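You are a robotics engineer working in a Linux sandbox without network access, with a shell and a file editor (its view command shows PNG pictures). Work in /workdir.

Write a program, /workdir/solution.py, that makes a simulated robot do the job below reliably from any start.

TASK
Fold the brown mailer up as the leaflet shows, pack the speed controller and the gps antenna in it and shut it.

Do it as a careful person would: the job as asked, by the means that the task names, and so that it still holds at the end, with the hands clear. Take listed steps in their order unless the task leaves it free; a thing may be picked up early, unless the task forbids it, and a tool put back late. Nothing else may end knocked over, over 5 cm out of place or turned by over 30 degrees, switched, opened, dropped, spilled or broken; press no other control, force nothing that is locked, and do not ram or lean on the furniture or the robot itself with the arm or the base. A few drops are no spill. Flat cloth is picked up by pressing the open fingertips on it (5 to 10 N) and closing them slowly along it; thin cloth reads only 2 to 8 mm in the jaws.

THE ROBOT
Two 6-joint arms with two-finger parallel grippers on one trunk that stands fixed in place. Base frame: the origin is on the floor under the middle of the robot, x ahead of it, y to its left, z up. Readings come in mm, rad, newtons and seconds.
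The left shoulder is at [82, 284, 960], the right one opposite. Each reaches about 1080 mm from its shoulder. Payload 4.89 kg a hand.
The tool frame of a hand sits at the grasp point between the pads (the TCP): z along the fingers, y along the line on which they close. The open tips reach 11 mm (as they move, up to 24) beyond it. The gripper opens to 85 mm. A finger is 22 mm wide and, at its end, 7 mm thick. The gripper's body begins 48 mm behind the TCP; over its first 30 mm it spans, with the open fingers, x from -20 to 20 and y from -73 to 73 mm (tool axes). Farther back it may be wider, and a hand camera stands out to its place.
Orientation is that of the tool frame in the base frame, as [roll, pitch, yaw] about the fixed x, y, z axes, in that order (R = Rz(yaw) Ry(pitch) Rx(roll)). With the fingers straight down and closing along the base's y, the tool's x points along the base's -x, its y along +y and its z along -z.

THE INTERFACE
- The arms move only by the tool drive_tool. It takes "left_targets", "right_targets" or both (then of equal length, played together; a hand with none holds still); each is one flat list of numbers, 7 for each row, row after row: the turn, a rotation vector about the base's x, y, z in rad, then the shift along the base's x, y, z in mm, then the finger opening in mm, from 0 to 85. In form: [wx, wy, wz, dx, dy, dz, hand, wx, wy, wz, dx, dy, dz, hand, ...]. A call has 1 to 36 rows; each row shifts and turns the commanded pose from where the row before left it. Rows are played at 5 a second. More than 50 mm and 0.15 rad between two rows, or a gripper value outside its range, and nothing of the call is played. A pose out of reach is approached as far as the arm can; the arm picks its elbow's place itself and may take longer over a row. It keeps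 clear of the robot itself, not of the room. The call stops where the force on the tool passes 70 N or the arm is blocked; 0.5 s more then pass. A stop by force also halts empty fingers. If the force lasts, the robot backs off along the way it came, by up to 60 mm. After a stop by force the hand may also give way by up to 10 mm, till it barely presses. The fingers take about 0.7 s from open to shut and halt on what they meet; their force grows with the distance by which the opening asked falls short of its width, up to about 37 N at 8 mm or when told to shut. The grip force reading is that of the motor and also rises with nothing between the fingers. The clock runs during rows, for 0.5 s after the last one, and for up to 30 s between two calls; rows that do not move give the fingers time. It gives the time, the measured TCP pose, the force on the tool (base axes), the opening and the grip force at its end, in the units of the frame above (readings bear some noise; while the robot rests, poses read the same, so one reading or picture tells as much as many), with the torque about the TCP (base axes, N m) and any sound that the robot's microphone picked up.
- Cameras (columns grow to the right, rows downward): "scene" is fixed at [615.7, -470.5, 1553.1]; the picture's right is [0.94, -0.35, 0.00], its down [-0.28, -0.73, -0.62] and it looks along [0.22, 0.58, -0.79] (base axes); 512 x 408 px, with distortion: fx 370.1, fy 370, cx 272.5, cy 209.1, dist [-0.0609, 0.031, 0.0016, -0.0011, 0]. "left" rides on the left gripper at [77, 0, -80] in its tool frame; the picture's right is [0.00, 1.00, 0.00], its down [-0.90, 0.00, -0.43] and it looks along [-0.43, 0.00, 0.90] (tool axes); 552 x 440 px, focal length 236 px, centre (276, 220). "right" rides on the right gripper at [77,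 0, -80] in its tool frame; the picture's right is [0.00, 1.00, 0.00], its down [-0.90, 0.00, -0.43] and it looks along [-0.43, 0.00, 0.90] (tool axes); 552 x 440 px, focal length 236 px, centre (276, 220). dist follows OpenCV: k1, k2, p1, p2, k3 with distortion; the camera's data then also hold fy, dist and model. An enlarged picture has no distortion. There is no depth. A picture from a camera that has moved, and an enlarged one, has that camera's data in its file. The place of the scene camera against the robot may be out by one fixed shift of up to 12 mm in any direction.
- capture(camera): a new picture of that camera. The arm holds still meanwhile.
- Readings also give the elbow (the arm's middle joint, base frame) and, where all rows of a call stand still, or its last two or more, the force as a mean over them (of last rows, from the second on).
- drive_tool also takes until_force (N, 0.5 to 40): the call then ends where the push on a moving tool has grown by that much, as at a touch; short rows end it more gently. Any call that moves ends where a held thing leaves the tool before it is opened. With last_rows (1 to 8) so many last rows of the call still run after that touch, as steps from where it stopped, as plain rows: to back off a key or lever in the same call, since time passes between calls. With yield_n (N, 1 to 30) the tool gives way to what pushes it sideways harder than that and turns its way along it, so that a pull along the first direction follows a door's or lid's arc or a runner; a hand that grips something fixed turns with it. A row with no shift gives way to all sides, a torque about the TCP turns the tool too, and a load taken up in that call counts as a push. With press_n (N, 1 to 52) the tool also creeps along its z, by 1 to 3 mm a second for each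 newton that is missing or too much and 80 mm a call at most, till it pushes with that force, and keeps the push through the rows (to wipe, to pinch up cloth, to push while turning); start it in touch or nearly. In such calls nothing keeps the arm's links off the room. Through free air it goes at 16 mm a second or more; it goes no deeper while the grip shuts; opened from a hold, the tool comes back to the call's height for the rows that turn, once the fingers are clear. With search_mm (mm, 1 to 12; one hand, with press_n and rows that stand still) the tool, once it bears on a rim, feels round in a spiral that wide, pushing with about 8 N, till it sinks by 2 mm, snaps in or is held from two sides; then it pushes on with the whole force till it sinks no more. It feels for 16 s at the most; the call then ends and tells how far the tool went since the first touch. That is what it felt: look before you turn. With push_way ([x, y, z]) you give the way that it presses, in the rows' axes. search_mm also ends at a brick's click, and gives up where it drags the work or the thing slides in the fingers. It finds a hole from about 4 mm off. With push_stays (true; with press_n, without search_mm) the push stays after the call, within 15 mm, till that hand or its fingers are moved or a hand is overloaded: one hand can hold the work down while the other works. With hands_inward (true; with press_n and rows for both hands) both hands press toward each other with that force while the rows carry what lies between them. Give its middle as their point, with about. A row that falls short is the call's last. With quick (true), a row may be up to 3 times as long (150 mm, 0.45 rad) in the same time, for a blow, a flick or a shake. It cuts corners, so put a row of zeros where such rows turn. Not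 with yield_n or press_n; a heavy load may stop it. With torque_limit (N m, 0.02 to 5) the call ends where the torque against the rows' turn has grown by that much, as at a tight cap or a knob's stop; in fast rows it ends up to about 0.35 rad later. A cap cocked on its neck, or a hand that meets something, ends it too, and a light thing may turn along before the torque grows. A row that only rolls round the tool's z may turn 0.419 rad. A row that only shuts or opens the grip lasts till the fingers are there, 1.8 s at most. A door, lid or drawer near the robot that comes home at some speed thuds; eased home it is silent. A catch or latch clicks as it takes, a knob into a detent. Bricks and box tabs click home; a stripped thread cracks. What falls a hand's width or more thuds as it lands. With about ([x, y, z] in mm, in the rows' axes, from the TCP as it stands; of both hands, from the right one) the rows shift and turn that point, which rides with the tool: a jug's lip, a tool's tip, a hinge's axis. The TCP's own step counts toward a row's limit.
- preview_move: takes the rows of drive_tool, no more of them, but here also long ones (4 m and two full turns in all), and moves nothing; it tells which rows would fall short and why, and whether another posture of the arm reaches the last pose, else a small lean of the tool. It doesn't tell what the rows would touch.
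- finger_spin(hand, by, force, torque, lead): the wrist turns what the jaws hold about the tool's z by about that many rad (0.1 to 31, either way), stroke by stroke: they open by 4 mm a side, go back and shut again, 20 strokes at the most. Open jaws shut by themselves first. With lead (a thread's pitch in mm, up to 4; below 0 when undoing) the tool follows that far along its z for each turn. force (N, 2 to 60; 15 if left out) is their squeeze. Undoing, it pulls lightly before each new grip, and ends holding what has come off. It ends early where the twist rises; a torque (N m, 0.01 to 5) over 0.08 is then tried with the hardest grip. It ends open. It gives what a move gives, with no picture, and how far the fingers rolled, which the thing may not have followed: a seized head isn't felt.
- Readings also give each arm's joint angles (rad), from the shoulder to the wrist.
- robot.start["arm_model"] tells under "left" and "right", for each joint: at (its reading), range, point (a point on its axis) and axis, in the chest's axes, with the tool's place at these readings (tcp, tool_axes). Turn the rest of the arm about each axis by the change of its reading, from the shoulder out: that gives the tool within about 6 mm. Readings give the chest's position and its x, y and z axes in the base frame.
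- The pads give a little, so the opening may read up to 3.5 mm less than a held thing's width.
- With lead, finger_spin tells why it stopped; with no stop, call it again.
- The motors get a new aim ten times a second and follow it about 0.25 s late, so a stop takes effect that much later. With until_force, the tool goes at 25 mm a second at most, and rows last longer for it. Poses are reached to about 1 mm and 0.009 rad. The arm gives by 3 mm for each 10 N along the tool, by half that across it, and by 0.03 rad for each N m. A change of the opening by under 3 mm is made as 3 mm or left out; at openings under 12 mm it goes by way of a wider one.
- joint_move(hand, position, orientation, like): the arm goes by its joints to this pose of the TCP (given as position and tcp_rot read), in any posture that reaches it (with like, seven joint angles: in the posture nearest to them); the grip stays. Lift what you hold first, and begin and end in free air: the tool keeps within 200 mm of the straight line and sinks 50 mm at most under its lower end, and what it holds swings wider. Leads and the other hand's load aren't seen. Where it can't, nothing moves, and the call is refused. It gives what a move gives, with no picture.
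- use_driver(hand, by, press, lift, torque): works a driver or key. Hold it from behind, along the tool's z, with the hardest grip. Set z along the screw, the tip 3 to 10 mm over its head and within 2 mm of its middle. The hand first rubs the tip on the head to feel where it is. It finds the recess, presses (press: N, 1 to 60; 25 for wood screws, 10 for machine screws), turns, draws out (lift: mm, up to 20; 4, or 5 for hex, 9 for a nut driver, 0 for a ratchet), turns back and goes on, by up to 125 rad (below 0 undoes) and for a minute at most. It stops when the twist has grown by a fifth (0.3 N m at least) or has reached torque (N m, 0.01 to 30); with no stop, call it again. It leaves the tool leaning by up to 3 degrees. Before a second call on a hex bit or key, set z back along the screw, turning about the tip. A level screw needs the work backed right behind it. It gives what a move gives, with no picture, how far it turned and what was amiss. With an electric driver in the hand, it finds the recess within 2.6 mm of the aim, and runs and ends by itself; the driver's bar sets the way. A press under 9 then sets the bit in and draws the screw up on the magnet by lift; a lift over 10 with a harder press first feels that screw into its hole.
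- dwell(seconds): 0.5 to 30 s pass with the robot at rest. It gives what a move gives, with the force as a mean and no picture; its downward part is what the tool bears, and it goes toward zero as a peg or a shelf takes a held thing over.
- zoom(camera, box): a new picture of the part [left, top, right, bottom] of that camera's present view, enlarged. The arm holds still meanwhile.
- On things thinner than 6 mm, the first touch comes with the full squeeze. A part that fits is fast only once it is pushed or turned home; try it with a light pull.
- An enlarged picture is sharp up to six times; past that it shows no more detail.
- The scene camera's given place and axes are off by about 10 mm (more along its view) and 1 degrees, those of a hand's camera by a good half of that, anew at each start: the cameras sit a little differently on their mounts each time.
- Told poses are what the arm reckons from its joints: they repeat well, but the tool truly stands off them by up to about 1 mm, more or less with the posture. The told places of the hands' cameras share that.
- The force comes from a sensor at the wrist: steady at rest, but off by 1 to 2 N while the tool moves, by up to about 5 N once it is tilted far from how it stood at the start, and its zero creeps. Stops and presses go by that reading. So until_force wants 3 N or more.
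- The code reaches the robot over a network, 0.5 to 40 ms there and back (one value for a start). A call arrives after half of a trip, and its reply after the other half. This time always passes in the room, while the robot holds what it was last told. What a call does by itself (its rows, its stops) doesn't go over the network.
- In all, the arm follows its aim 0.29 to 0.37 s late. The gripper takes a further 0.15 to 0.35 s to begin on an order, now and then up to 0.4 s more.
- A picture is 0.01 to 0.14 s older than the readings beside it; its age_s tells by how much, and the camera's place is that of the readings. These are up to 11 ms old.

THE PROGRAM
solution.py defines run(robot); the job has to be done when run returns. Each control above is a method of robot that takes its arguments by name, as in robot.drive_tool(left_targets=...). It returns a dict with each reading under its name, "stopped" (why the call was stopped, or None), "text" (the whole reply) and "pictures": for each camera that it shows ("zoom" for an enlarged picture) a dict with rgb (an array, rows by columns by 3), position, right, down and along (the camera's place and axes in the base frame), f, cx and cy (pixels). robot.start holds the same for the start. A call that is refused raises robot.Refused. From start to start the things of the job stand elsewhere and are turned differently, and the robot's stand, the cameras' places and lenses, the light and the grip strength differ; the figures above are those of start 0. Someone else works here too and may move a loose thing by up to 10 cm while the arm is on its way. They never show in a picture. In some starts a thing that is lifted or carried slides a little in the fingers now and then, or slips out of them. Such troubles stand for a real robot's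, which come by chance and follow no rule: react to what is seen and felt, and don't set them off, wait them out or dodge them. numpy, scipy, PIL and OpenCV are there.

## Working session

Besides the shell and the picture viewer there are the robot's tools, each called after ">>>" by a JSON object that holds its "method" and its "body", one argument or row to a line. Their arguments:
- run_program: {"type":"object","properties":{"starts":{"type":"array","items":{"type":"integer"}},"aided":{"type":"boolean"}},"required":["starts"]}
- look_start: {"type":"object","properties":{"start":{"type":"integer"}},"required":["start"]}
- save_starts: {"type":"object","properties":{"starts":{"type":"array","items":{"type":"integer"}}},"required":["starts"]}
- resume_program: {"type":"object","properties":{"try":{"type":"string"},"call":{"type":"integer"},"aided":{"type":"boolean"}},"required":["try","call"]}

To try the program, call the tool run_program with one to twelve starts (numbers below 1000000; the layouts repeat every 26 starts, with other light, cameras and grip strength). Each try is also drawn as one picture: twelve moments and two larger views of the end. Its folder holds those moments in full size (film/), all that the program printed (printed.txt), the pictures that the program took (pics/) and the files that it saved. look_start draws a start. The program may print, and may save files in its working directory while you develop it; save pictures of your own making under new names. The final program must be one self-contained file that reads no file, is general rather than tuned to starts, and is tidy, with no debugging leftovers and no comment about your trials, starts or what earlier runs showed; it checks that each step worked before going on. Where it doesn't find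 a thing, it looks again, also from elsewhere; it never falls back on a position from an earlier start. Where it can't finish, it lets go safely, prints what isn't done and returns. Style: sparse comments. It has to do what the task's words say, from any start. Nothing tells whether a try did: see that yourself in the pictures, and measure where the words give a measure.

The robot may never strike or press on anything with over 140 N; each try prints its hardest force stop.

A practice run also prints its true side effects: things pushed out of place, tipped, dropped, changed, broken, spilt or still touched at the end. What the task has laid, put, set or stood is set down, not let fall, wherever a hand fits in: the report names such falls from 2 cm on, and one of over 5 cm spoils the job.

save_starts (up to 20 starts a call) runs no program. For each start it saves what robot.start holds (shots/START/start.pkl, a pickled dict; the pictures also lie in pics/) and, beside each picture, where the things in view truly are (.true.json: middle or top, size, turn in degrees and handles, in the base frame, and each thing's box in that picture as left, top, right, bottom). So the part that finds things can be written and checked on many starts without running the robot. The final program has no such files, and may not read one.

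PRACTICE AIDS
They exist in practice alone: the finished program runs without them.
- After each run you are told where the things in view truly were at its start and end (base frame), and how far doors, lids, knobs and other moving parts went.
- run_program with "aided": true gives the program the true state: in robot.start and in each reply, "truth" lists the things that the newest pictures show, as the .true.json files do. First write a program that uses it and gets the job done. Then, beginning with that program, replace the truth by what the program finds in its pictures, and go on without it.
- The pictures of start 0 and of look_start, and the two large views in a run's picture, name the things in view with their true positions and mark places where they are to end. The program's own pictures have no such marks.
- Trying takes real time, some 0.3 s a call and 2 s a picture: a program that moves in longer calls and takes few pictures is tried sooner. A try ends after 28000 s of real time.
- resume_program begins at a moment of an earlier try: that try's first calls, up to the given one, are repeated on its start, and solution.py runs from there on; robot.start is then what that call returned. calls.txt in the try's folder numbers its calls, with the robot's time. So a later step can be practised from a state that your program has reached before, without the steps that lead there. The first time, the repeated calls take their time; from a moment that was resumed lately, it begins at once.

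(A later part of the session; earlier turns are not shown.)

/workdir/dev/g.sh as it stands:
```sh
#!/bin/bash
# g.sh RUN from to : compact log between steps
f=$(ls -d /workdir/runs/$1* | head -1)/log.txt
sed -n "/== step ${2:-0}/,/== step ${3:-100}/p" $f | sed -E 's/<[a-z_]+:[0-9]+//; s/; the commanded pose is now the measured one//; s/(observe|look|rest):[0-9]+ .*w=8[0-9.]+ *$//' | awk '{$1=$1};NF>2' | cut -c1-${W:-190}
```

>>> {"method": "run_program", "body": {
  "starts": [11,12,13,14,15,16],
  "aided": true
}}

```text
start 11: the program ran to its end; ended at 490 s after 225 calls; force stops 0; side effects: none; picture: runs/048_start11/film.png
truly, at the start (base frame, mm): brown mailer middle [809.0, -148.0, 741.0], turned -130.0 degrees; speed controller middle [810.0, 209.0, 748.0], turned 61.0 degrees; brown mailer inside top [812.0, -151.0, 743.0], turned -130.0 degrees; gps antenna middle [753.0, -371.0, 748.0], turned -84.0 degrees; brown mailer right inner wall middle [696.0, -286.0, 741.0], turned to -0.0 degrees (shut 90.0, open 0.0); brown mailer right wall top middle [716.0, -261.0, 741.0], turned to -0.0 degrees (shut 90.0, open 0.0); brown mailer right outer wall middle [737.0, -236.0, 741.0], turned to -0.0 degrees (shut 90.0, open 0.0); brown mailer right front ear middle [682.0, -177.0, 741.0], turned to -0.0 degrees (shut 90.0, open 0.0); brown mailer right back ear middle [805.0, -278.0, 741.0], turned to 0.0 degrees (shut 90.0, open 0.0); brown mailer right lid wing middle [873.0, -323.0, 741.0], turned to 0.0 degrees (shut 90.0, open 0.0); brown mailer front wall middle [746.0, -97.0, 741.0], turned to 0.0 degrees (shut 90.0, open 0.0); brown mailer back wall middle [871.0, -200.0, 741.0], turned to -0.0 degrees (shut 90.0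, open 0.0); brown mailer left front ear middle [812.0, -19.0, 741.0], turned to -0.0 degrees (shut 90.0, open 0.0); brown mailer lid middle [932.0, -251.0, 741.0], turned to -0.0 degrees (shut 90.0, open 0.0)
truly, at the end (base frame, mm): brown mailer right wall top middle [740.0, 80.0, 801.0], turned to 82.9 degrees (shut 90.0, open 0.0); brown mailer left wall top middle [745.0, -80.0, 801.0], turned to 81.8 degrees (shut 90.0, open 0.0); brown mailer right lid wing middle [740.0, 73.0, 777.0], turned to 89.0 degrees (shut 90.0, open 0.0); brown mailer left lid wing middle [744.0, -72.0, 777.0], turned to 89.0 degrees (shut 90.0, open 0.0); brown mailer right outer wall middle [740.0, 84.0, 771.0], turned to 89.6 degrees (shut 90.0, open 0.0); brown mailer left outer wall middle [745.0, -83.0, 771.0], turned to 89.6 degrees (shut 90.0, open 0.0); brown mailer right inner wall middle [740.0, 77.0, 773.0], turned to 96.3 degrees (shut 90.0, open 0.0); brown mailer left inner wall middle [745.0, -76.0, 773.0], turned to 97.4 degrees (shut 90.0, open 0.0); brown mailer lid middle [742.0, 0.0, 799.0], turned to 90.7 degrees (shut 90.0, open 0.0); brown mailer back wall middle [692.0, -1.0, 771.0], turned to 91.2 degrees (shut 90.0, open 0.0); brown mailer front wall middle [795.0, 2.0, 771.0], turned to 89.2 degrees (shut 90.0, open 0.0)
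truly, parts that move: brown mailer right inner wall turns from 90 (shut) to 0 (open) degrees: -0 at the start, -0 to 109.2 on the way, 96.3 at the end; brown mailer right wall top turns from 90 (shut) to 0 (open) degrees: -0 at the start, -0.1 to 99 on the way, 82.9 at the end; brown mailer right outer wall turns from 90 (shut) to 0 (open) degrees: -0 at the start, -1.8 to 90.4 on the way, 89.6 at the end; brown mailer right front ear turns from 90 (shut) to 0 (open) degrees: -0 at the start, -0 to 90 on the way, 89.4 at the end; brown mailer right back ear turns from 90 (shut) to 0 (open) degrees: 0 at the start, 0 to 90 on the way, 89.5 at the end; brown mailer right lid wing turns from 90 (shut) to 0 (open) degrees: 0 at the start, 0 to 89.1 on the way, 89 at the end; brown mailer front wall turns from 90 (shut) to 0 (open) degrees: 0 at the start, 0 to 117.9 on the way, 89.2 at the end; brown mailer back wall turns from 90 (shut) to 0 (open) degrees: -0 at the start, -0 to 121.9 on the way, 91.2 at the end
The mailer is packed and shut.

start 12: the program ran to its end; ended at 564 s after 273 calls; force stops 0; side effects: none; picture: runs/048_start12/film.png
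truly, at the start (base frame, mm): brown mailer middle [800.0, -31.0, 741.0], turned 4.0 degrees; speed controller middle [934.0, 227.0, 748.0], turned 133.0 degrees; brown mailer inside top [799.0, -27.0, 743.0], turned 4.0 degrees; gps antenna middle [888.0, -234.0, 748.0], turned -145.0 degrees; brown mailer left front ear middle [703.0, -118.0, 741.0], turned to -0.0 degrees (shut 90.0, open 0.0); brown mailer front wall middle [806.0, -111.0, 741.0], turned to 0.0 degrees (shut 90.0, open 0.0); brown mailer left lid wing middle [694.0, 122.0, 741.0], turned to 0.0 degrees (shut 90.0, open 0.0); brown mailer left inner wall middle [622.0, -44.0, 741.0], turned to -0.0 degrees (shut 90.0, open 0.0); brown mailer left wall top middle [654.0, -42.0, 741.0], turned to -0.0 degrees (shut 90.0, open 0.0); brown mailer left outer wall middle [687.0, -39.0, 741.0], turned to -0.0 degrees (shut 90.0, open 0.0); brown mailer left back ear middle [691.0, 41.0, 741.0], turned to 0.0 degrees (shut 90.0, open 0.0); brown mailer tuck flap middle [782.0, 205.0, 741.0], turned to -0.0 degrees (shut 90.0, open 0.0); brown mailer lid middle [787.0, 129.0, 741.0], turned to -0.0 degrees (shut 90.0, open 0.0); brown mailer right front ear middle [908.0, -102.0, 741.0], turned to -0.0 degrees (shut 90.0, open 0.0); brown mailer back wall middle [793.0, 50.0, 741.0], turned to -0.0 degrees (shut 90.0, open 0.0)
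truly, at the end (base frame, mm): brown mailer left lid wing middle [691.0, -77.0, 814.0], turned to 88.0 degrees (shut 90.0, open 0.0); brown mailer left wall top middle [688.0, -84.0, 801.0], turned to 82.5 degrees (shut 90.0, open 0.0); brown mailer right lid wing middle [711.0, 67.0, 814.0], turned to 88.9 degrees (shut 90.0, open 0.0); brown mailer right wall top middle [710.0, 75.0, 801.0], turned to 84.2 degrees (shut 90.0, open 0.0); brown mailer lid middle [688.0, -3.0, 831.0], turned to 51.0 degrees (shut 90.0, open 0.0); brown mailer tuck flap middle [752.0, -12.0, 858.0], turned to 45.9 degrees (shut 90.0, open 0.0); brown mailer left outer wall middle [688.0, -87.0, 771.0], turned to 89.6 degrees (shut 90.0, open 0.0); brown mailer right outer wall middle [710.0, 78.0, 771.0], turned to 89.6 degrees (shut 90.0, open 0.0); brown mailer back wall middle [648.0, 2.0, 771.0], turned to 91.0 degrees (shut 90.0, open 0.0); brown mailer front wall middle [750.0, -11.0, 771.0], turned to 90.6 degrees (shut 90.0, open 0.0)
truly, parts that move: brown mailer left front ear turns from 90 (shut) to 0 (open) degrees: -0 at the start, -0 to 90 on the way, 89.5 at the end; brown mailer front wall turns from 90 (shut) to 0 (open) degrees: 0 at the start, -0.5 to 118.4 on the way, 90.6 at the end; brown mailer left lid wing turns from 90 (shut) to 0 (open) degrees: 0 at the start, -1.4 to 88.9 on the way, 88 at the end; brown mailer left inner wall turns from 90 (shut) to 0 (open) degrees: -0 at the start, -0 to 109.3 on the way, 96.7 at the end; brown mailer left wall top turns from 90 (shut) to 0 (open) degrees: -0 at the start, -0.1 to 99.3 on the way, 82.5 at the end; brown mailer left outer wall turns from 90 (shut) to 0 (open) degrees: -0 at the start, -0.3 to 90.4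 on the way, 89.6 at the end; brown mailer left back ear turns from 90 (shut) to 0 (open) degrees: 0 at the start, 0 to 90 on the way, 89.5 at the end; brown mailer tuck flap turns from 90 (shut) to 0 (open) degrees: -0 at the start, -0 to 105 on the way, 45.9 at the end
Stopped: the lid does not stay shut. Not done: shut the lid

start 13: the program ran to its end; ended at 554 s after 265 calls; force stops 0; side effects: none; picture: runs/048_start13/film.png
truly, at the start (base frame, mm): brown mailer middle [801.0, 82.0, 741.0], turned -167.0 degrees; speed controller middle [741.0, 268.0, 748.0], turned -101.0 degrees; brown mailer inside top [802.0, 78.0, 743.0], turned -167.0 degrees; gps antenna middle [831.0, -288.0, 748.0], turned -159.0 degrees; brown mailer right lid wing middle [745.0, -96.0, 741.0], turned to 0.0 degrees (shut 90.0, open 0.0); brown mailer right front ear middle [684.0, 137.0, 741.0], turned to -0.0 degrees (shut 90.0, open 0.0); brown mailer right back ear middle [719.0, -19.0, 741.0], turned to 0.0 degrees (shut 90.0, open 0.0); brown mailer right inner wall middle [628.0, 42.0, 741.0], turned to -0.0 degrees (shut 90.0, open 0.0); brown mailer tuck flap middle [853.0, -149.0, 741.0], turned to -0.0 degrees (shut 90.0, open 0.0); brown mailer right wall top middle [659.0, 49.0, 741.0], turned to -0.0 degrees (shut 90.0, open 0.0); brown mailer lid middle [837.0, -75.0, 741.0], turned to -0.0 degrees (shut 90.0, open 0.0); brown mailer right outer wall middle [691.0, 57.0, 741.0], turned to -0.0 degrees (shut 90.0, open 0.0); brown mailer front wall middle [783.0, 160.0, 741.0], turned to 0.0 degrees (shut 90.0, open 0.0); brown mailer back wall middle [819.0, 3.0, 741.0], turned to -0.0 degrees (shut 90.0, open 0.0); brown mailer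 left lid wing middle [928.0, -54.0, 741.0], turned to 0.0 degrees (shut 90.0, open 0.0); brown mailer left front ear middle [883.0, 182.0, 741.0], turned to -0.0 degrees (shut 90.0, open 0.0)
truly, at the end (base frame, mm): brown mailer middle [687.0, -4.0, 741.0], turned 85.0 degrees; brown mailer left lid wing middle [683.0, -76.0, 815.0], turned to 88.0 degrees (shut 90.0, open 0.0); brown mailer right lid wing middle [695.0, 69.0, 815.0], turned to 88.0 degrees (shut 90.0, open 0.0); brown mailer tuck flap middle [740.0, -8.0, 858.0], turned to 46.3 degrees (shut 90.0, open 0.0); brown mailer left wall top middle [680.0, -84.0, 801.0], turned to 82.6 degrees (shut 90.0, open 0.0); brown mailer right wall top middle [694.0, 76.0, 801.0], turned to 82.0 degrees (shut 90.0, open 0.0); brown mailer lid middle [676.0, -3.0, 831.0], turned to 51.0 degrees (shut 90.0, open 0.0); brown mailer left outer wall middle [680.0, -87.0, 771.0], turned to 89.6 degrees (shut 90.0, open 0.0); brown mailer right outer wall middle [694.0, 80.0, 771.0], turned to 89.6 degrees (shut 90.0, open 0.0); brown mailer back wall middle [636.0, 1.0, 771.0], turned to 91.0 degrees (shut 90.0, open 0.0); brown mailer front wall middle [738.0, -8.0, 771.0], turned to 90.7 degrees (shut 90.0, open 0.0)
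truly, parts that move: brown mailer right lid wing turns from 90 (shut) to 0 (open) degrees: 0 at the start, 0 to 88.9 on the way, 88 at the end; brown mailer right front ear turns from 90 (shut) to 0 (open) degrees: -0 at the start, -0 to 89.9 on the way, 89.5 at the end; brown mailer right back ear turns from 90 (shut) to 0 (open) degrees: 0 at the start, 0 to 89.9 on the way, 89.5 at the end; brown mailer right inner wall turns from 90 (shut) to 0 (open) degrees: -0 at the start, -0 to 109.1 on the way, 97.3 at the end; brown mailer tuck flap turns from 90 (shut) to 0 (open) degrees: -0 at the start, -0 to 107.2 on the way, 46.3 at the end; brown mailer right wall top turns from 90 (shut) to 0 (open) degrees: -0 at the start, -0.1 to 99.2 on the way, 82 at the end; brown mailer lid turns from 90 (shut) to 0 (open) degrees: -0 at the start, -1.4 to 86.3 on the way, 51 at the end; brown mailer right outer wall turns from 90 (shut) to 0 (open) degrees: -0 at the start, -1.7 to 90.4 on the way, 89.6 at the end
Stopped: the lid does not stay shut. Not done: shut the lid

start 14: the program ran to its end; ended at 500 s after 234 calls; force stops 0; side effects: none; picture: runs/048_start14/film.png
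truly, at the start (base frame, mm): brown mailer middle [786.0, -77.0, 741.0], turned 21.0 degrees; speed controller middle [822.0, 272.0, 748.0], turned -46.0 degrees; brown mailer inside top [784.0, -73.0, 743.0], turned 21.0 degrees; gps antenna middle [844.0, -242.0, 748.0], turned -162.0 degrees; brown mailer left front ear middle [720.0, -188.0, 741.0], turned to -0.0 degrees (shut 90.0, open 0.0); brown mailer left inner wall middle [620.0, -142.0, 741.0], turned to -0.0 degrees (shut 90.0, open 0.0); brown mailer left wall top middle [650.0, -130.0, 741.0], turned to -0.0 degrees (shut 90.0, open 0.0); brown mailer tuck flap middle [700.0, 143.0, 741.0], turned to -0.0 degrees (shut 90.0, open 0.0); brown mailer left outer wall middle [681.0, -118.0, 741.0], turned to -0.0 degrees (shut 90.0, open 0.0); brown mailer left lid wing middle [640.0, 39.0, 741.0], turned to 0.0 degrees (shut 90.0, open 0.0); brown mailer lid middle [727.0, 73.0, 741.0], turned to -0.0 degrees (shut 90.0, open 0.0); brown mailer front wall middle [815.0, -152.0, 741.0], turned to 0.0 degrees (shut 90.0, open 0.0); brown mailer left back ear middle [661.0, -40.0, 741.0], turned to 0.0 degrees (shut 90.0, open 0.0); brown mailer right lid wing middle [814.0, 107.0, 741.0], turned to 0.0 degrees (shut 90.0, open 0.0); brown mailer back wall middle [756.0, -1.0, 741.0], turned to -0.0 degrees (shut 90.0, open 0.0); brown mailer right back ear middle [852.0, 35.0, 741.0], turned to 0.0 degrees (shut 90.0, open 0.0)
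truly, at the end (base frame, mm): brown mailer left wall top middle [710.0, -81.0, 801.0], turned to 83.7 degrees (shut 90.0, open 0.0); brown mailer right wall top middle [709.0, 80.0, 801.0], turned to 83.9 degrees (shut 90.0, open 0.0); brown mailer left lid wing middle [712.0, -73.0, 785.0], turned to 88.8 degrees (shut 90.0, open 0.0); brown mailer right lid wing middle [711.0, 72.0, 785.0], turned to 88.8 degrees (shut 90.0, open 0.0); brown mailer left outer wall middle [710.0, -84.0, 771.0], turned to 89.6 degrees (shut 90.0, open 0.0); brown mailer right outer wall middle [709.0, 83.0, 771.0], turned to 89.6 degrees (shut 90.0, open 0.0); brown mailer lid middle [709.0, -1.0, 806.0], turned to 82.3 degrees (shut 90.0, open 0.0); brown mailer tuck flap middle [758.0, 0.0, 786.0], turned to 96.5 degrees (shut 90.0, open 0.0); brown mailer back wall middle [659.0, -1.0, 771.0], turned to 90.9 degrees (shut 90.0, open 0.0); brown mailer front wall middle [761.0, 0.0, 771.0], turned to 89.5 degrees (shut 90.0, open 0.0)
truly, parts that move: brown mailer left front ear turns from 90 (shut) to 0 (open) degrees: -0 at the start, -0 to 90 on the way, 89.4 at the end; brown mailer left inner wall turns from 90 (shut) to 0 (open) degrees: -0 at the start, -0 to 99.8 on the way, 95.6 at the end; brown mailer left wall top turns from 90 (shut) to 0 (open) degrees: -0 at the start, -0.1 to 99.4 on the way, 83.7 at the end; brown mailer tuck flap turns from 90 (shut) to 0 (open) degrees: -0 at the start, -0 to 119.2 on the way, 96.5 at the end; brown mailer left outer wall turns from 90 (shut) to 0 (open) degrees: -0 at the start, -0.6 to 90.4 on the way, 89.6 at the end; brown mailer left lid wing turns from 90 (shut) to 0 (open) degrees: 0 at the start, -1.3 to 88.8 on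 the way, 88.8 at the end; brown mailer lid turns from 90 (shut) to 0 (open) degrees: -0 at the start, -1.4 to 83.5 on the way, 82.3 at the end; brown mailer front wall turns from 90 (shut) to 0 (open) degrees: 0 at the start, -0.7 to 118.5 on the way, 89.5 at the end
The mailer is packed and shut.

start 15: the program ran to its end; ended at 456 s after 216 calls; force stops 0; side effects: none; picture: runs/048_start15/film.png
truly, at the start (base frame, mm): brown mailer middle [767.0, -89.0, 741.0], turned -30.0 degrees; speed controller middle [698.0, 334.0, 748.0], turned -149.0 degrees; brown mailer inside top [769.0, -85.0, 743.0], turned -30.0 degrees; gps antenna middle [656.0, -362.0, 748.0], turned 111.0 degrees; brown mailer right front ear middle [815.0, -209.0, 741.0], turned to -0.0 degrees (shut 90.0, open 0.0); brown mailer front wall middle [726.0, -158.0, 741.0], turned to 0.0 degrees (shut 90.0, open 0.0); brown mailer left front ear middle [638.0, -106.0, 741.0], turned to -0.0 degrees (shut 90.0, open 0.0); brown mailer right outer wall middle [864.0, -146.0, 741.0], turned to -0.0 degrees (shut 90.0, open 0.0); brown mailer right wall top middle [893.0, -162.0, 741.0], turned to -0.0 degrees (shut 90.0, open 0.0); brown mailer right inner wall middle [920.0, -178.0, 741.0], turned to -0.0 degrees (shut 90.0, open 0.0); brown mailer left inner wall middle [613.0, 1.0, 741.0], turned to -0.0 degrees (shut 90.0, open 0.0); brown mailer left wall top middle [641.0, -15.0, 741.0], turned to -0.0 degrees (shut 90.0, open 0.0); brown mailer left back ear middle [718.0, 32.0, 741.0], turned to 0.0 degrees (shut 90.0, open 0.0); brown mailer left lid wing middle [767.0, 97.0, 741.0], turned to 0.0 degrees (shut 90.0, open 0.0); brown mailer left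 outer wall middle [669.0, -32.0, 741.0], turned to -0.0 degrees (shut 90.0, open 0.0); brown mailer right back ear middle [895.0, -72.0, 741.0], turned to 0.0 degrees (shut 90.0, open 0.0)
truly, at the end (base frame, mm): brown mailer right wall top middle [704.0, 80.0, 801.0], turned to 82.2 degrees (shut 90.0, open 0.0); brown mailer left wall top middle [709.0, -80.0, 801.0], turned to 83.6 degrees (shut 90.0, open 0.0); brown mailer right lid wing middle [703.0, 73.0, 778.0], turned to 89.0 degrees (shut 90.0, open 0.0); brown mailer left lid wing middle [708.0, -72.0, 778.0], turned to 88.9 degrees (shut 90.0, open 0.0); brown mailer right outer wall middle [704.0, 84.0, 771.0], turned to 89.6 degrees (shut 90.0, open 0.0); brown mailer left outer wall middle [709.0, -83.0, 771.0], turned to 89.6 degrees (shut 90.0, open 0.0); brown mailer right inner wall middle [704.0, 77.0, 773.0], turned to 97.0 degrees (shut 90.0, open 0.0); brown mailer left inner wall middle [709.0, -76.0, 773.0], turned to 95.6 degrees (shut 90.0, open 0.0); brown mailer lid middle [706.0, 0.0, 799.0], turned to 90.2 degrees (shut 90.0, open 0.0); brown mailer back wall middle [655.0, -2.0, 771.0], turned to 91.2 degrees (shut 90.0, open 0.0); brown mailer front wall middle [758.0, 2.0, 771.0], turned to 89.2 degrees (shut 90.0, open 0.0)
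truly, parts that move: brown mailer right front ear turns from 90 (shut) to 0 (open) degrees: -0 at the start, -0 to 90 on the way, 89.4 at the end; brown mailer front wall turns from 90 (shut) to 0 (open) degrees: 0 at the start, 0 to 118 on the way, 89.2 at the end; brown mailer left front ear turns from 90 (shut) to 0 (open) degrees: -0 at the start, -0 to 90 on the way, 89.4 at the end; brown mailer right outer wall turns from 90 (shut) to 0 (open) degrees: -0 at the start, -1.8 to 90.4 on the way, 89.6 at the end; brown mailer right wall top turns from 90 (shut) to 0 (open) degrees: -0 at the start, -0.1 to 99.1 on the way, 82.2 at the end; brown mailer right inner wall turns from 90 (shut) to 0 (open) degrees: -0 at the start, -0.1 to 109.4 on the way, 97 at the end; brown mailer left inner wall turns from 90 (shut) to 0 (open) degrees: -0 at the start, -0 to 101.5 on the way, 95.6 at the end; brown mailer left wall top turns from 90 (shut) to 0 (open) degrees: -0 at the start, -0.1 to 99.1 on the way, 83.6 at the end
The mailer is packed and shut.

start 16: the program ran to its end; ended at 518 s after 234 calls; force stops 0; side effects: none; picture: runs/048_start16/film.png
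truly, at the start (base frame, mm): brown mailer middle [845.0, -169.0, 741.0], turned 62.0 degrees; speed controller middle [838.0, 230.0, 748.0], turned -137.0 degrees; brown mailer inside top [841.0, -167.0, 743.0], turned 62.0 degrees; gps antenna middle [1033.0, -217.0, 748.0], turned -121.0 degrees; brown mailer left inner wall middle [762.0, -326.0, 741.0], turned to -0.0 degrees (shut 90.0, open 0.0); brown mailer tuck flap middle [636.0, -59.0, 741.0], turned to -0.0 degrees (shut 90.0, open 0.0); brown mailer right lid wing middle [746.0, -12.0, 741.0], turned to 0.0 degrees (shut 90.0, open 0.0); brown mailer left wall top middle [777.0, -298.0, 741.0], turned to -0.0 degrees (shut 90.0, open 0.0); brown mailer left back ear middle [727.0, -223.0, 741.0], turned to 0.0 degrees (shut 90.0, open 0.0); brown mailer left outer wall middle [792.0, -269.0, 741.0], turned to -0.0 degrees (shut 90.0, open 0.0); brown mailer left lid wing middle [659.0, -177.0, 741.0], turned to 0.0 degrees (shut 90.0, open 0.0); brown mailer lid middle [702.0, -94.0, 741.0], turned to -0.0 degrees (shut 90.0, open 0.0); brown mailer right back ear middle [822.0, -41.0, 741.0], turned to 0.0 degrees (shut 90.0, open 0.0); brown mailer left front ear middle [868.0, -297.0, 741.0], turned to -0.0 degrees (shut 90.0, open 0.0); brown mailer back wall middle [773.0, -131.0, 741.0], turned to -0.0 degrees (shut 90.0, open 0.0); brown mailer right wall top middle [912.0, -40.0, 741.0], turned to -0.0 degrees (shut 90.0, open 0.0)
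truly, at the end (base frame, mm): brown mailer right wall top middle [740.0, 79.0, 801.0], turned to 82.2 degrees (shut 90.0, open 0.0); brown mailer left wall top middle [748.0, -82.0, 801.0], turned to 83.9 degrees (shut 90.0, open 0.0); brown mailer left lid wing middle [746.0, -74.0, 778.0], turned to 89.0 degrees (shut 90.0, open 0.0); brown mailer right lid wing middle [740.0, 71.0, 778.0], turned to 89.0 degrees (shut 90.0, open 0.0); brown mailer right outer wall middle [740.0, 82.0, 771.0], turned to 89.6 degrees (shut 90.0, open 0.0); brown mailer left outer wall middle [748.0, -85.0, 771.0], turned to 89.6 degrees (shut 90.0, open 0.0); brown mailer right inner wall middle [740.0, 75.0, 773.0], turned to 97.1 degrees (shut 90.0, open 0.0); brown mailer left inner wall middle [747.0, -78.0, 773.0], turned to 95.4 degrees (shut 90.0, open 0.0); brown mailer lid middle [743.0, -1.0, 799.0], turned to 90.4 degrees (shut 90.0, open 0.0); brown mailer back wall middle [693.0, -4.0, 771.0], turned to 91.2 degrees (shut 90.0, open 0.0); brown mailer front wall middle [796.0, 1.0, 771.0], turned to 89.2 degrees (shut 90.0, open 0.0)
truly, parts that move: brown mailer left inner wall turns from 90 (shut) to 0 (open) degrees: -0 at the start, -0 to 100.1 on the way, 95.4 at the end; brown mailer tuck flap turns from 90 (shut) to 0 (open) degrees: -0 at the start, -0 to 111.4 on the way, 89.2 at the end; brown mailer right lid wing turns from 90 (shut) to 0 (open) degrees: 0 at the start, -0.1 to 89.1 on the way, 89 at the end; brown mailer left wall top turns from 90 (shut) to 0 (open) degrees: -0 at the start, -0.1 to 99.3 on the way, 83.9 at the end; brown mailer left back ear turns from 90 (shut) to 0 (open) degrees: 0 at the start, 0 to 90 on the way, 89.5 at the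 end; brown mailer left outer wall turns from 90 (shut) to 0 (open) degrees: -0 at the start, -0.3 to 90.4 on the way, 89.6 at the end; brown mailer left lid wing turns from 90 (shut) to 0 (open) degrees: 0 at the start, -1.4 to 89 on the way, 89 at the end; brown mailer lid turns from 90 (shut) to 0 (open) degrees: -0 at the start, -1.5 to 90.4 on the way, 90.4 at the end
The mailer is packed and shut.
```

```bash
cd /workdir && python3 dev/sum.py 048; for s in 12 13 14; do echo "#### $s"; W=210 dev/g.sh 048_start$s 6 7 | grep SEE | tail -1;  W=210 dev/g.sh 048_start$s 7 | grep -v "lF=\[[^]]*\] w=0.0$" | sed 's/; the commanded.*//; s/(.wing., /w(/g' | head -34; done
```

```text
048_start11 drags 2 scoops 1 back 1 ears 4 latch 4 picks 4 sets 4 sweeps 3 shuts 1 F 21 press_tabs_home:1006 [] []
048_start12 drags 3 scoops 1 back 1 ears 4 latch 3 picks 4 sets 4 sweeps 3 shuts 4 F 21 press_tabs_home:1006 ['shut@239=0.68', 'shut@266=0.71'] ['FAILED the lid does not stay shut']
048_start13 drags 2 scoops 1 back 1 ears 4 latch 4 picks 4 sets 4 sweeps 3 shuts 4 F 22 press_tabs_home:1006 [] ['FAILED the lid does not stay shut']
048_start14 drags 3 scoops 1 back 1 ears 4 latch 2 picks 5 sets 4 sweeps 3 shuts 1 F 20 press_tabs_home:1006 [] []
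048_start15 drags 3 scoops 1 back 1 ears 4 latch 3 picks 3 sets 3 sweeps 3 shuts 1 F 21 press_tabs_home:1006 [] []
048_start16 drags 4 scoops 1 back 1 ears 4 latch 3 picks 4 sets 4 sweeps 3 shuts 1 F 21 press_tabs_home:1006 [] []
#### 12
SEE[215] observe:689 2 718.8 -1.2 y90.5 a=0.88 {'lid': -2, 'tuck': 55, ('wing', 1): 81, ('wing', -1): 81} err [ 0.8 -0.2 -0.5]
== step 7 shut the lid after call 215 edge 630.9672382576799
[219] 480s shut:1106 rF=[0 0 0] w=36.5
[220] 483s shut:1107 rF=[2 1 7] w=37.8 lw=88 LID=48 TF=105
[221] 485s shut:1109 rF=[1 0 3] w=37.8 M(717 -2 741 y90 t0) LID=59 TF=96 !! TOUCH
[222] 486s shut:1115 rF=[0 0 0] w=36.5 M(718 -2 741 y90 t0) lw=86 LID=30 TF=58 !! stopped in row 3 (right hand): the held thing left the tool
[223] 488s shut:1115 rF=[0 0 0] w=36.5 M(717 -2 741 y90 t0)
SEE[227] observe:689 2 718.4 -2.1 y90.2 a=0.85 {'lid': 31, 'tuck': 54, w(1): 81, w(-1): 81} err [ 1.4 -0.1 0.2]
[231] 499s shut:1106 rF=[0 0 0] w=36.5
[232] 502s shut:1107 rF=[ 3 -1 4] w=37.8 M(707 -1 741 y85 t0) lw=88 LID=55 TF=86 spe[711, 36, 751] gps[708, -38, 751]
[233] 505s shut:1109 rF=[-1 1 2] w=36.5 M(708 -2 741 y86 t0) LID=75 TF=58 gps[710, -39, 751]
[234] 507s shut:1110 rF=[-2 -1 13] w=36.8 M(709 -3 741 y86 t0) riw=96 LID=86 TF=38 spe[712, 34, 751]
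[235] 508s shut:1115 rF=[0 0 0] w=35.8 M(709 -4 741 y86 t0) rwt=84 BW=91 LID=47 TF=46 gps[712, -40, 751]
[236] 510s shut:1116 lF=[-2 -2 0] w=0.0 M(709 -4 741 y87 t0)
SEE[239] observe:689 2 709.3 -6.5 y85.8 a=0.40 {'lid': 89, 'tuck': 90, w(1): 90, w(-1): 90} err [ 0.3 -2.5 -1.2]
SEE[239] observe:693 2 710.4 -1.7 y85.7 a=0.68 {'lid': 48, 'tuck': 41, w(1): 90, w(-1): 41} err [ 1.4 2.3 -1.3]
SEE[242] observe:689 2 709.8 -1.6 y86.4 a=0.60 {'lid': 89, 'tuck': 90, w(1): 90, w(-1): 90} err [ 0.8 2.4 -0.6]
SEE[242] observe:693 2 709.9 -1.9 y86.2 a=0.90 {'lid': 48, 'tuck': 43, w(1): 59, w(-1): 61} err [ 0.9 2.1 -0.8]
[246] 522s shut:1106 rF=[0 0 0] w=36.5 M(709 -4 741 y86 t0)
[247] 526s shut:1107 rF=[ 0 -1 2] w=36.5 M(702 -4 741 y83 t0) LID=68 TF=48 spe[707, 33, 751] gps[703, -41, 751]
[248] 529s shut:1109 rF=[0 0 2] w=36.5 M(702 -4 741 y84 t0) LID=76
[249] 531s shut:1110 rF=[-2 0 12] w=36.8 LID=86 TF=42
[250] 532s shut:1115 rF=[0 0 0] w=36.5 LID=50 TF=46
SEE[254] observe:689 2 702.0 -5.9 y83.1 a=0.46 {'lid': 89, 'tuck': 90, w(1): 90, w(-1): 90} err [-0. -1.9 -0.9]
SEE[254] observe:693 2 703.0 -2.2 y83.2 a=0.73 {'lid': 51, 'tuck': 42, w(1): 89, w(-1): 38} err [ 1. 1.8 -0.8]
[258] 544s shut:1106 rF=[0 0 0] w=36.5
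[259] 546s shut:1107 rF=[0 0 1] w=36.5 M(699 -4 741 y82 t0) LID=66 gps[700, -41, 751]
[260] 550s shut:1109 rF=[0 0 1] w=36.5 LID=77
[261] 552s shut:1110 rF=[-1 -2 12] w=36.8 LID=86 TF=42
[262] 553s shut:1115 rF=[0 0 0] w=36.5 LID=51 TF=46
[263] 555s shut:1116 lF=[-2 -2 0] w=0.0 M(699 -5 741 y82 t0)
SEE[266] observe:689 2 699.8 -6.1 y82.1 a=0.44 {'lid': 89, 'tuck': 90, w(1): 90, w(-1): 90} err [ 0.8 -1.1 0.1]
SEE[266] observe:693 2 700.0 -3.5 y82.2 a=0.71 {'lid': 52, 'tuck': 42, w(1): 89, w(-1): 71} err [1. 1.5 0.2]
SEE[269] observe:689 2 697.1 -3.8 y78.9 a=0.39 {'lid': 89, 'tuck': 90, w(1): 90, w(-1): 90} err [-1.9 1.2 -3.1]
SEE[269] observe:693 2 699.4 -2.9 y81.7 a=0.74 {'lid': 52, 'tuck': 44, w(1): 77, w(-1): 65} err [ 0.4 2.1 -0.3]
#### 13
SEE[213] observe:689 2 712.7 1.0 y92.5 a=0.93 {'lid': -2, 'tuck': 57, ('wing', 1): 85, ('wing', -1): 81} err [-0.3 0. -0.5]
== step 7 shut the lid after call 213 edge 581.5964043233997
[217] 476s shut:1106 rF=[-1 0 0] w=36.4
[218] 479s shut:1107 rF=[2 0 8] w=38.1 M(712 0 741 y92 t0) LID=48 TF=107
[219] 481s shut:1109 rF=[0 0 3] w=38.1 M(711 0 741 y92 t0) LID=60 TF=99 gps[716, -35, 751] !! TOUCH
[220] 482s shut:1115 rF=[-1 0 0] w=36.4 LID=30 TF=59 !! stopped in row 3 (right hand): the held thing left the tool
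[221] 483s shut:1115 rF=[-1 0 0] w=36.4
SEE[225] observe:689 2 711.6 -0.7 y91.9 a=0.89 {'lid': 31, 'tuck': 56, w(1): 85, w(-1): 81} err [ 0.6 -0.7 -0.1]
[229] 493s shut:1106 rF=[-1 0 0] w=36.0
[230] 496s shut:1107 rF=[ 2 -1 5] w=36.7 M(699 1 741 y86 t0) LID=57 TF=84 spe[699, 36, 751] gps[700, -35, 751]
[231] 499s shut:1109 rF=[-2 0 2] w=36.0 M(701 -1 741 y88 t0) LID=76 TF=59 gps[703, -36, 751]
[232] 501s shut:1110 rF=[-4 -1 13] w=36.7 M(703 -1 741 y89 t0) FW=91 lw=89 LID=86 TF=42 spe[701, 34, 751]
[233] 503s shut:1115 rF=[-1 0 0] w=36.0 M(703 -2 741 y89 t0) LID=46 TF=47 gps[705, -37, 751]
SEE[237] observe:689 2 703.5 -0.1 y89.5 a=0.53 {'lid': 89, 'tuck': 90, w(1): 90, w(-1): 90} err [0.5 1.9 0.5]
SEE[237] observe:693 2 704.3 -0.9 y89.0 a=0.85 {'lid': 48, 'tuck': 45, w(1): 90, w(-1): 36} err [ 1.3 1.1 -0. ]
[241] 513s shut:1106 rF=[-1 0 0] w=36.4
[242] 516s shut:1107 rF=[-1 -1 2] w=36.7 M(690 -2 741 y86 t0) LID=66 TF=51 spe[690, 35, 751] gps[692, -37, 751]
[243] 519s shut:1109 rF=[-3 0 2] w=36.7 M(691 -2 741 y86 t0) LID=75
[244] 521s shut:1110 rF=[-3 -1 12] w=37.2 M(692 -3 741 y87 t0) LID=86 TF=42 spe[692, 34, 751] gps[695, -38, 751]
[245] 523s shut:1115 rF=[-1 0 0] w=36.4 M(694 -4 741 y88 t0) LID=49 TF=46
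SEE[249] observe:689 2 694.4 -1.9 y88.0 a=0.55 {'lid': 89, 'tuck': 90, w(1): 90, w(-1): 90} err [0.4 2.1 0. ]
SEE[249] observe:693 2 695.3 -3.4 y87.8 a=0.86 {'lid': 51, 'tuck': 44, w(1): 90, w(-1): 50} err [ 1.3 0.6 -0.2]
[253] 535s shut:1106 rF=[-1 0 0] w=36.4
[254] 538s shut:1107 rF=[-1 0 2] w=36.7 M(686 -3 741 y85 t0) LID=67 spe[687, 33, 751] gps[688, -39, 751]
[255] 541s shut:1109 rF=[-1 0 2] w=36.4 LID=76 TF=50
[256] 543s shut:1110 rF=[-3 -1 12] w=37.2 LID=86 TF=42
[257] 545s shut:1115 rF=[-1 0 0] w=36.4 M(687 -4 741 y85 t0) LID=51 TF=46
SEE[261] observe:689 2 687.6 -4.0 y85.6 a=0.55 {'lid': 89, 'tuck': 90, w(1): 90, w(-1): 90} err [ 0.6 -0. 0.6]
SEE[261] observe:693 2 688.4 -4.0 y85.5 a=0.87 {'lid': 53, 'tuck': 45, w(1): 90, w(-1): 51} err [ 1.4 -0. 0.5]
FAILED the lid does not stay shut
[262] 550s let_go:1131 lF=[ 0 -1 2] w=84.8
[263] 552s let_go:1132 lF=[ 0 -1 2] w=84.8
[264] 552s let_go:1131 rF=[-2 1 1] w=85.2
[265] 554s let_go:1132 rF=[-2 1 1] w=85.2
END 265 553.8
#### 14
SEE[220] observe:689 2 708.0 -0.0 y90.3 a=0.97 {'lid': -2, 'tuck': 56, ('wing', 1): 81, ('wing', -1): 79} err [-1. -1. 0.3]
== step 7 shut the lid after call 220 edge 580.4805603577388
[223] 484s shut:1105 lF=[-1 2 5] w=0.0 M(709 0 741 y90 t0)
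[224] 486s shut:1106 rF=[0 0 0] w=36.3
[225] 489s shut:1107 rF=[4 0 8] w=38.1 M(708 0 741 y90 t0) BW=91 LID=46 TF=110
[226] 490s shut:1109 rF=[-2 -1 2] w=38.4 M(709 0 741 y91 t0) LID=51 rw=89 TF=119 !! stopped in row 4 (right hand): the held thing left the tool
[227] 492s shut:1109 rF=[-6 -1 8] w=39.1 M(711 0 741 y91 t0) LID=68 TF=112
[228] 495s shut:1110 rF=[-3 -1 14] w=41.5 rbe=90 LID=84 TF=96
[229] 496s shut:1115 rF=[0 0 0] w=35.6 M(710 0 741 y90 t0) !! stopped in row 3 (right hand): the held thing left the tool
[230] 497s shut:1115 rF=[ 0 0 -1] w=35.6
[231] 498s shut:1116 lF=[-1 0 0] w=0.0 M(710 -1 741 y90 t0) gps[712, -36, 751]
SEE[234] observe:689 2 709.0 -0.7 y90.3 a=0.90 {'lid': 89, 'tuck': 90, w(1): 90, w(-1): 90} err [-1. 0.3 0.3]
END 234 499.9
```

```bash
cd /workdir && W=170 dev/g.sh 048_start14 5 6 | sed 's/; the commanded.*//' | grep -E "spe|gps|!!|SEE"; for r in runs/04[78]*; do echo -n "$(basename $r): "; sed -n '/== step 7/,$p' $r/log.txt | grep -E "shut:11(07|09|10)" | head -4 | sed -E 's/.*rF=/F/; s/M\([^)]*\)//; s/!! stopped in row.*/LEFT/; s/(spe|gps)\[[^]]*\]//g; s/ +/ /g' | tr '\n' '|'; echo; done
```

```text
SEE[142] observe:689 2 711.6 0.1 y90.8 a=0.89 {'lid': -1} err [-0.4 0.1 -0.2]
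SEE[142] observe:693 2 711.6 0.1 y90.8 a=0.89 {'lid': -1} err [-0.4 0.1 -0.2]
ITEM[145] {'spe': array([-1.4, -0.9])}
[149] 349s pick:750 lF=[ 0 0 -1] w=38.1 spe[667, 340, 767]
[150] 354s lay_in:1037 lF=[-1 0 0] w=38.1 spe[733, 237, 767]
SEE[152] observe:689 1 711.7 1.1 y91.0 a=0.94 {'lid': -1} err [-0.3 1.1 0. ]
[155] 361s lay_in:1044 lF=[-1 0 -1] w=38.1 spe[709, 35, 823]
[156] 364s set_down:760 lF=[-1 0 1] w=38.1 spe[710, 35, 755] !! TOUCH
[157] 366s set_down:763 lF=[-1 0 1] w=45.3 spe[710, 35, 751]
ITEM[160] {'spe': array([-0.8, -0.3])}
ITEM[164] {'gps': array([-0.6, -0.3])}
[166] 382s pick:747 rF=[ 0 -1 0] w=79.0 gps[686, -338, 748]
ITEM[171] {'gps': array([-0.5, -1.9])}
ITEM[174] {'gps': array([-0.2, -1. ])}
[178] 398s pick:750 rF=[ 0 0 -1] w=52.1 gps[686, -339, 768]
[179] 404s lay_in:1037 rF=[ 0 -1 0] w=52.1 gps[741, -233, 768]
SEE[181] observe:689 1 711.0 -1.4 y90.5 a=0.99 {'lid': -1} err [-1. -1.4 -0.5]
SEE[181] observe:693 1 711.0 -1.4 y90.5 a=0.99 {'lid': -1} err [-1. -1.4 -0.5]
ITEM[183] {'gps': array([ 1.6, -0.7])}
[184] 410s lay_in:1044 rF=[ 1 -1 0] w=52.1 gps[715, -35, 825]
[185] 414s set_down:760 rF=[1 0 1] w=52.1 gps[715, -35, 756] !! TOUCH
[186] 415s set_down:763 rF=[0 0 0] w=59.2 gps[715, -35, 751]
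ITEM[189] {'gps': array([-0.2, 0.6]), 'spe': array([-0.3, 0.5])}
047_start10: F[-2 0 3] w=37.7 BW=91 LID=46 TF=119|F[-4 0 7] w=38.5 lw=88 LID=69 TF=111|F[0 1 1] w=35.1 LID=91 TF=89 LEFT|
047_start2: F[4 0 8] w=38.1 BW=91 LID=45 TF=111|F[0 0 4] w=37.2 LID=73 TF=102|F[ 1 -1 1] w=36.4 lw=89 LID=91 TF=89 LEFT|F[ 0 -2 4] w=36.4 |
047_start4: F[3 0 8] w=37.5 LID=46 TF=113|F[ 0 -1 5] w=37.5 LID=72 TF=103|F[1 0 1] w=36.3 LID=91 TF=89 LEFT|
047_start7: F[2 0 8] w=37.6 BW=91 LID=45 rw=89 TF=114|F[ 0 -1 6] w=38.5 LID=70 TF=105 |F[ 0 -1 2] w=36.3 LID=91 TF=89 LEFT|
047_start8: F[3 0 9] w=37.1 LID=46 TF=109|F[-1 0 4] w=36.0 lw=88 LID=72 TF=102 |F[1 0 3] w=35.7 LID=91 TF=88|
047_start9: F[4 0 8] w=37.1 LID=47 TF=112|F[-1 -1 5] w=36.8 LID=72 TF=102|F[0 0 1] w=35.7 LID=85 TF=94 LEFT|F[ 0 -1 5] w=35.7 LID=91 TF=88|
048_start11: F[ 2 -1 8] w=37.6 BW=91 LID=46 TF=113|F[ 0 -1 5] w=37.6 LID=71 rw=89 TF=103|F[ 1 -1 1] w=35.3 lw=89 LID=91 TF=89 LEFT|
048_start12: F[2 1 7] w=37.8 lw=88 LID=48 TF=105|F[1 0 3] w=37.8 LID=59 TF=96 !! TOUCH|F[ 3 -1 4] w=37.8 lw=88 LID=55 TF=86 |F[-1 1 2] w=36.5 LID=75 TF=58 |
048_start13: F[2 0 8] w=38.1 LID=48 TF=107|F[0 0 3] w=38.1 LID=60 TF=99 !! TOUCH|F[ 2 -1 5] w=36.7 LID=57 TF=84 |F[-2 0 2] w=36.0 LID=76 TF=59 |
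048_start14: F[4 0 8] w=38.1 BW=91 LID=46 TF=110|F[-2 -1 2] w=38.4 LID=51 rw=89 TF=119 LEFT|F[-6 -1 8] w=39.1 LID=68 TF=112|F[-3 -1 14] w=41.5 rbe=90 LID=84 TF=96|
048_start15: F[3 1 8] w=38.2 BW=91 LID=46 TF=112|F[ 0 -1 5] w=38.2 lw=88 LID=72 TF=103 |F[1 0 1] w=36.0 LID=90 TF=89 LEFT|F[0 0 4] w=36.0 |
048_start16: F[2 0 8] w=38.4 BW=91 LID=45 rw=89 TF=111|F[-2 0 5] w=38.1 LID=71 TF=103|F[1 1 2] w=36.5 LID=90 TF=89 LEFT|
```

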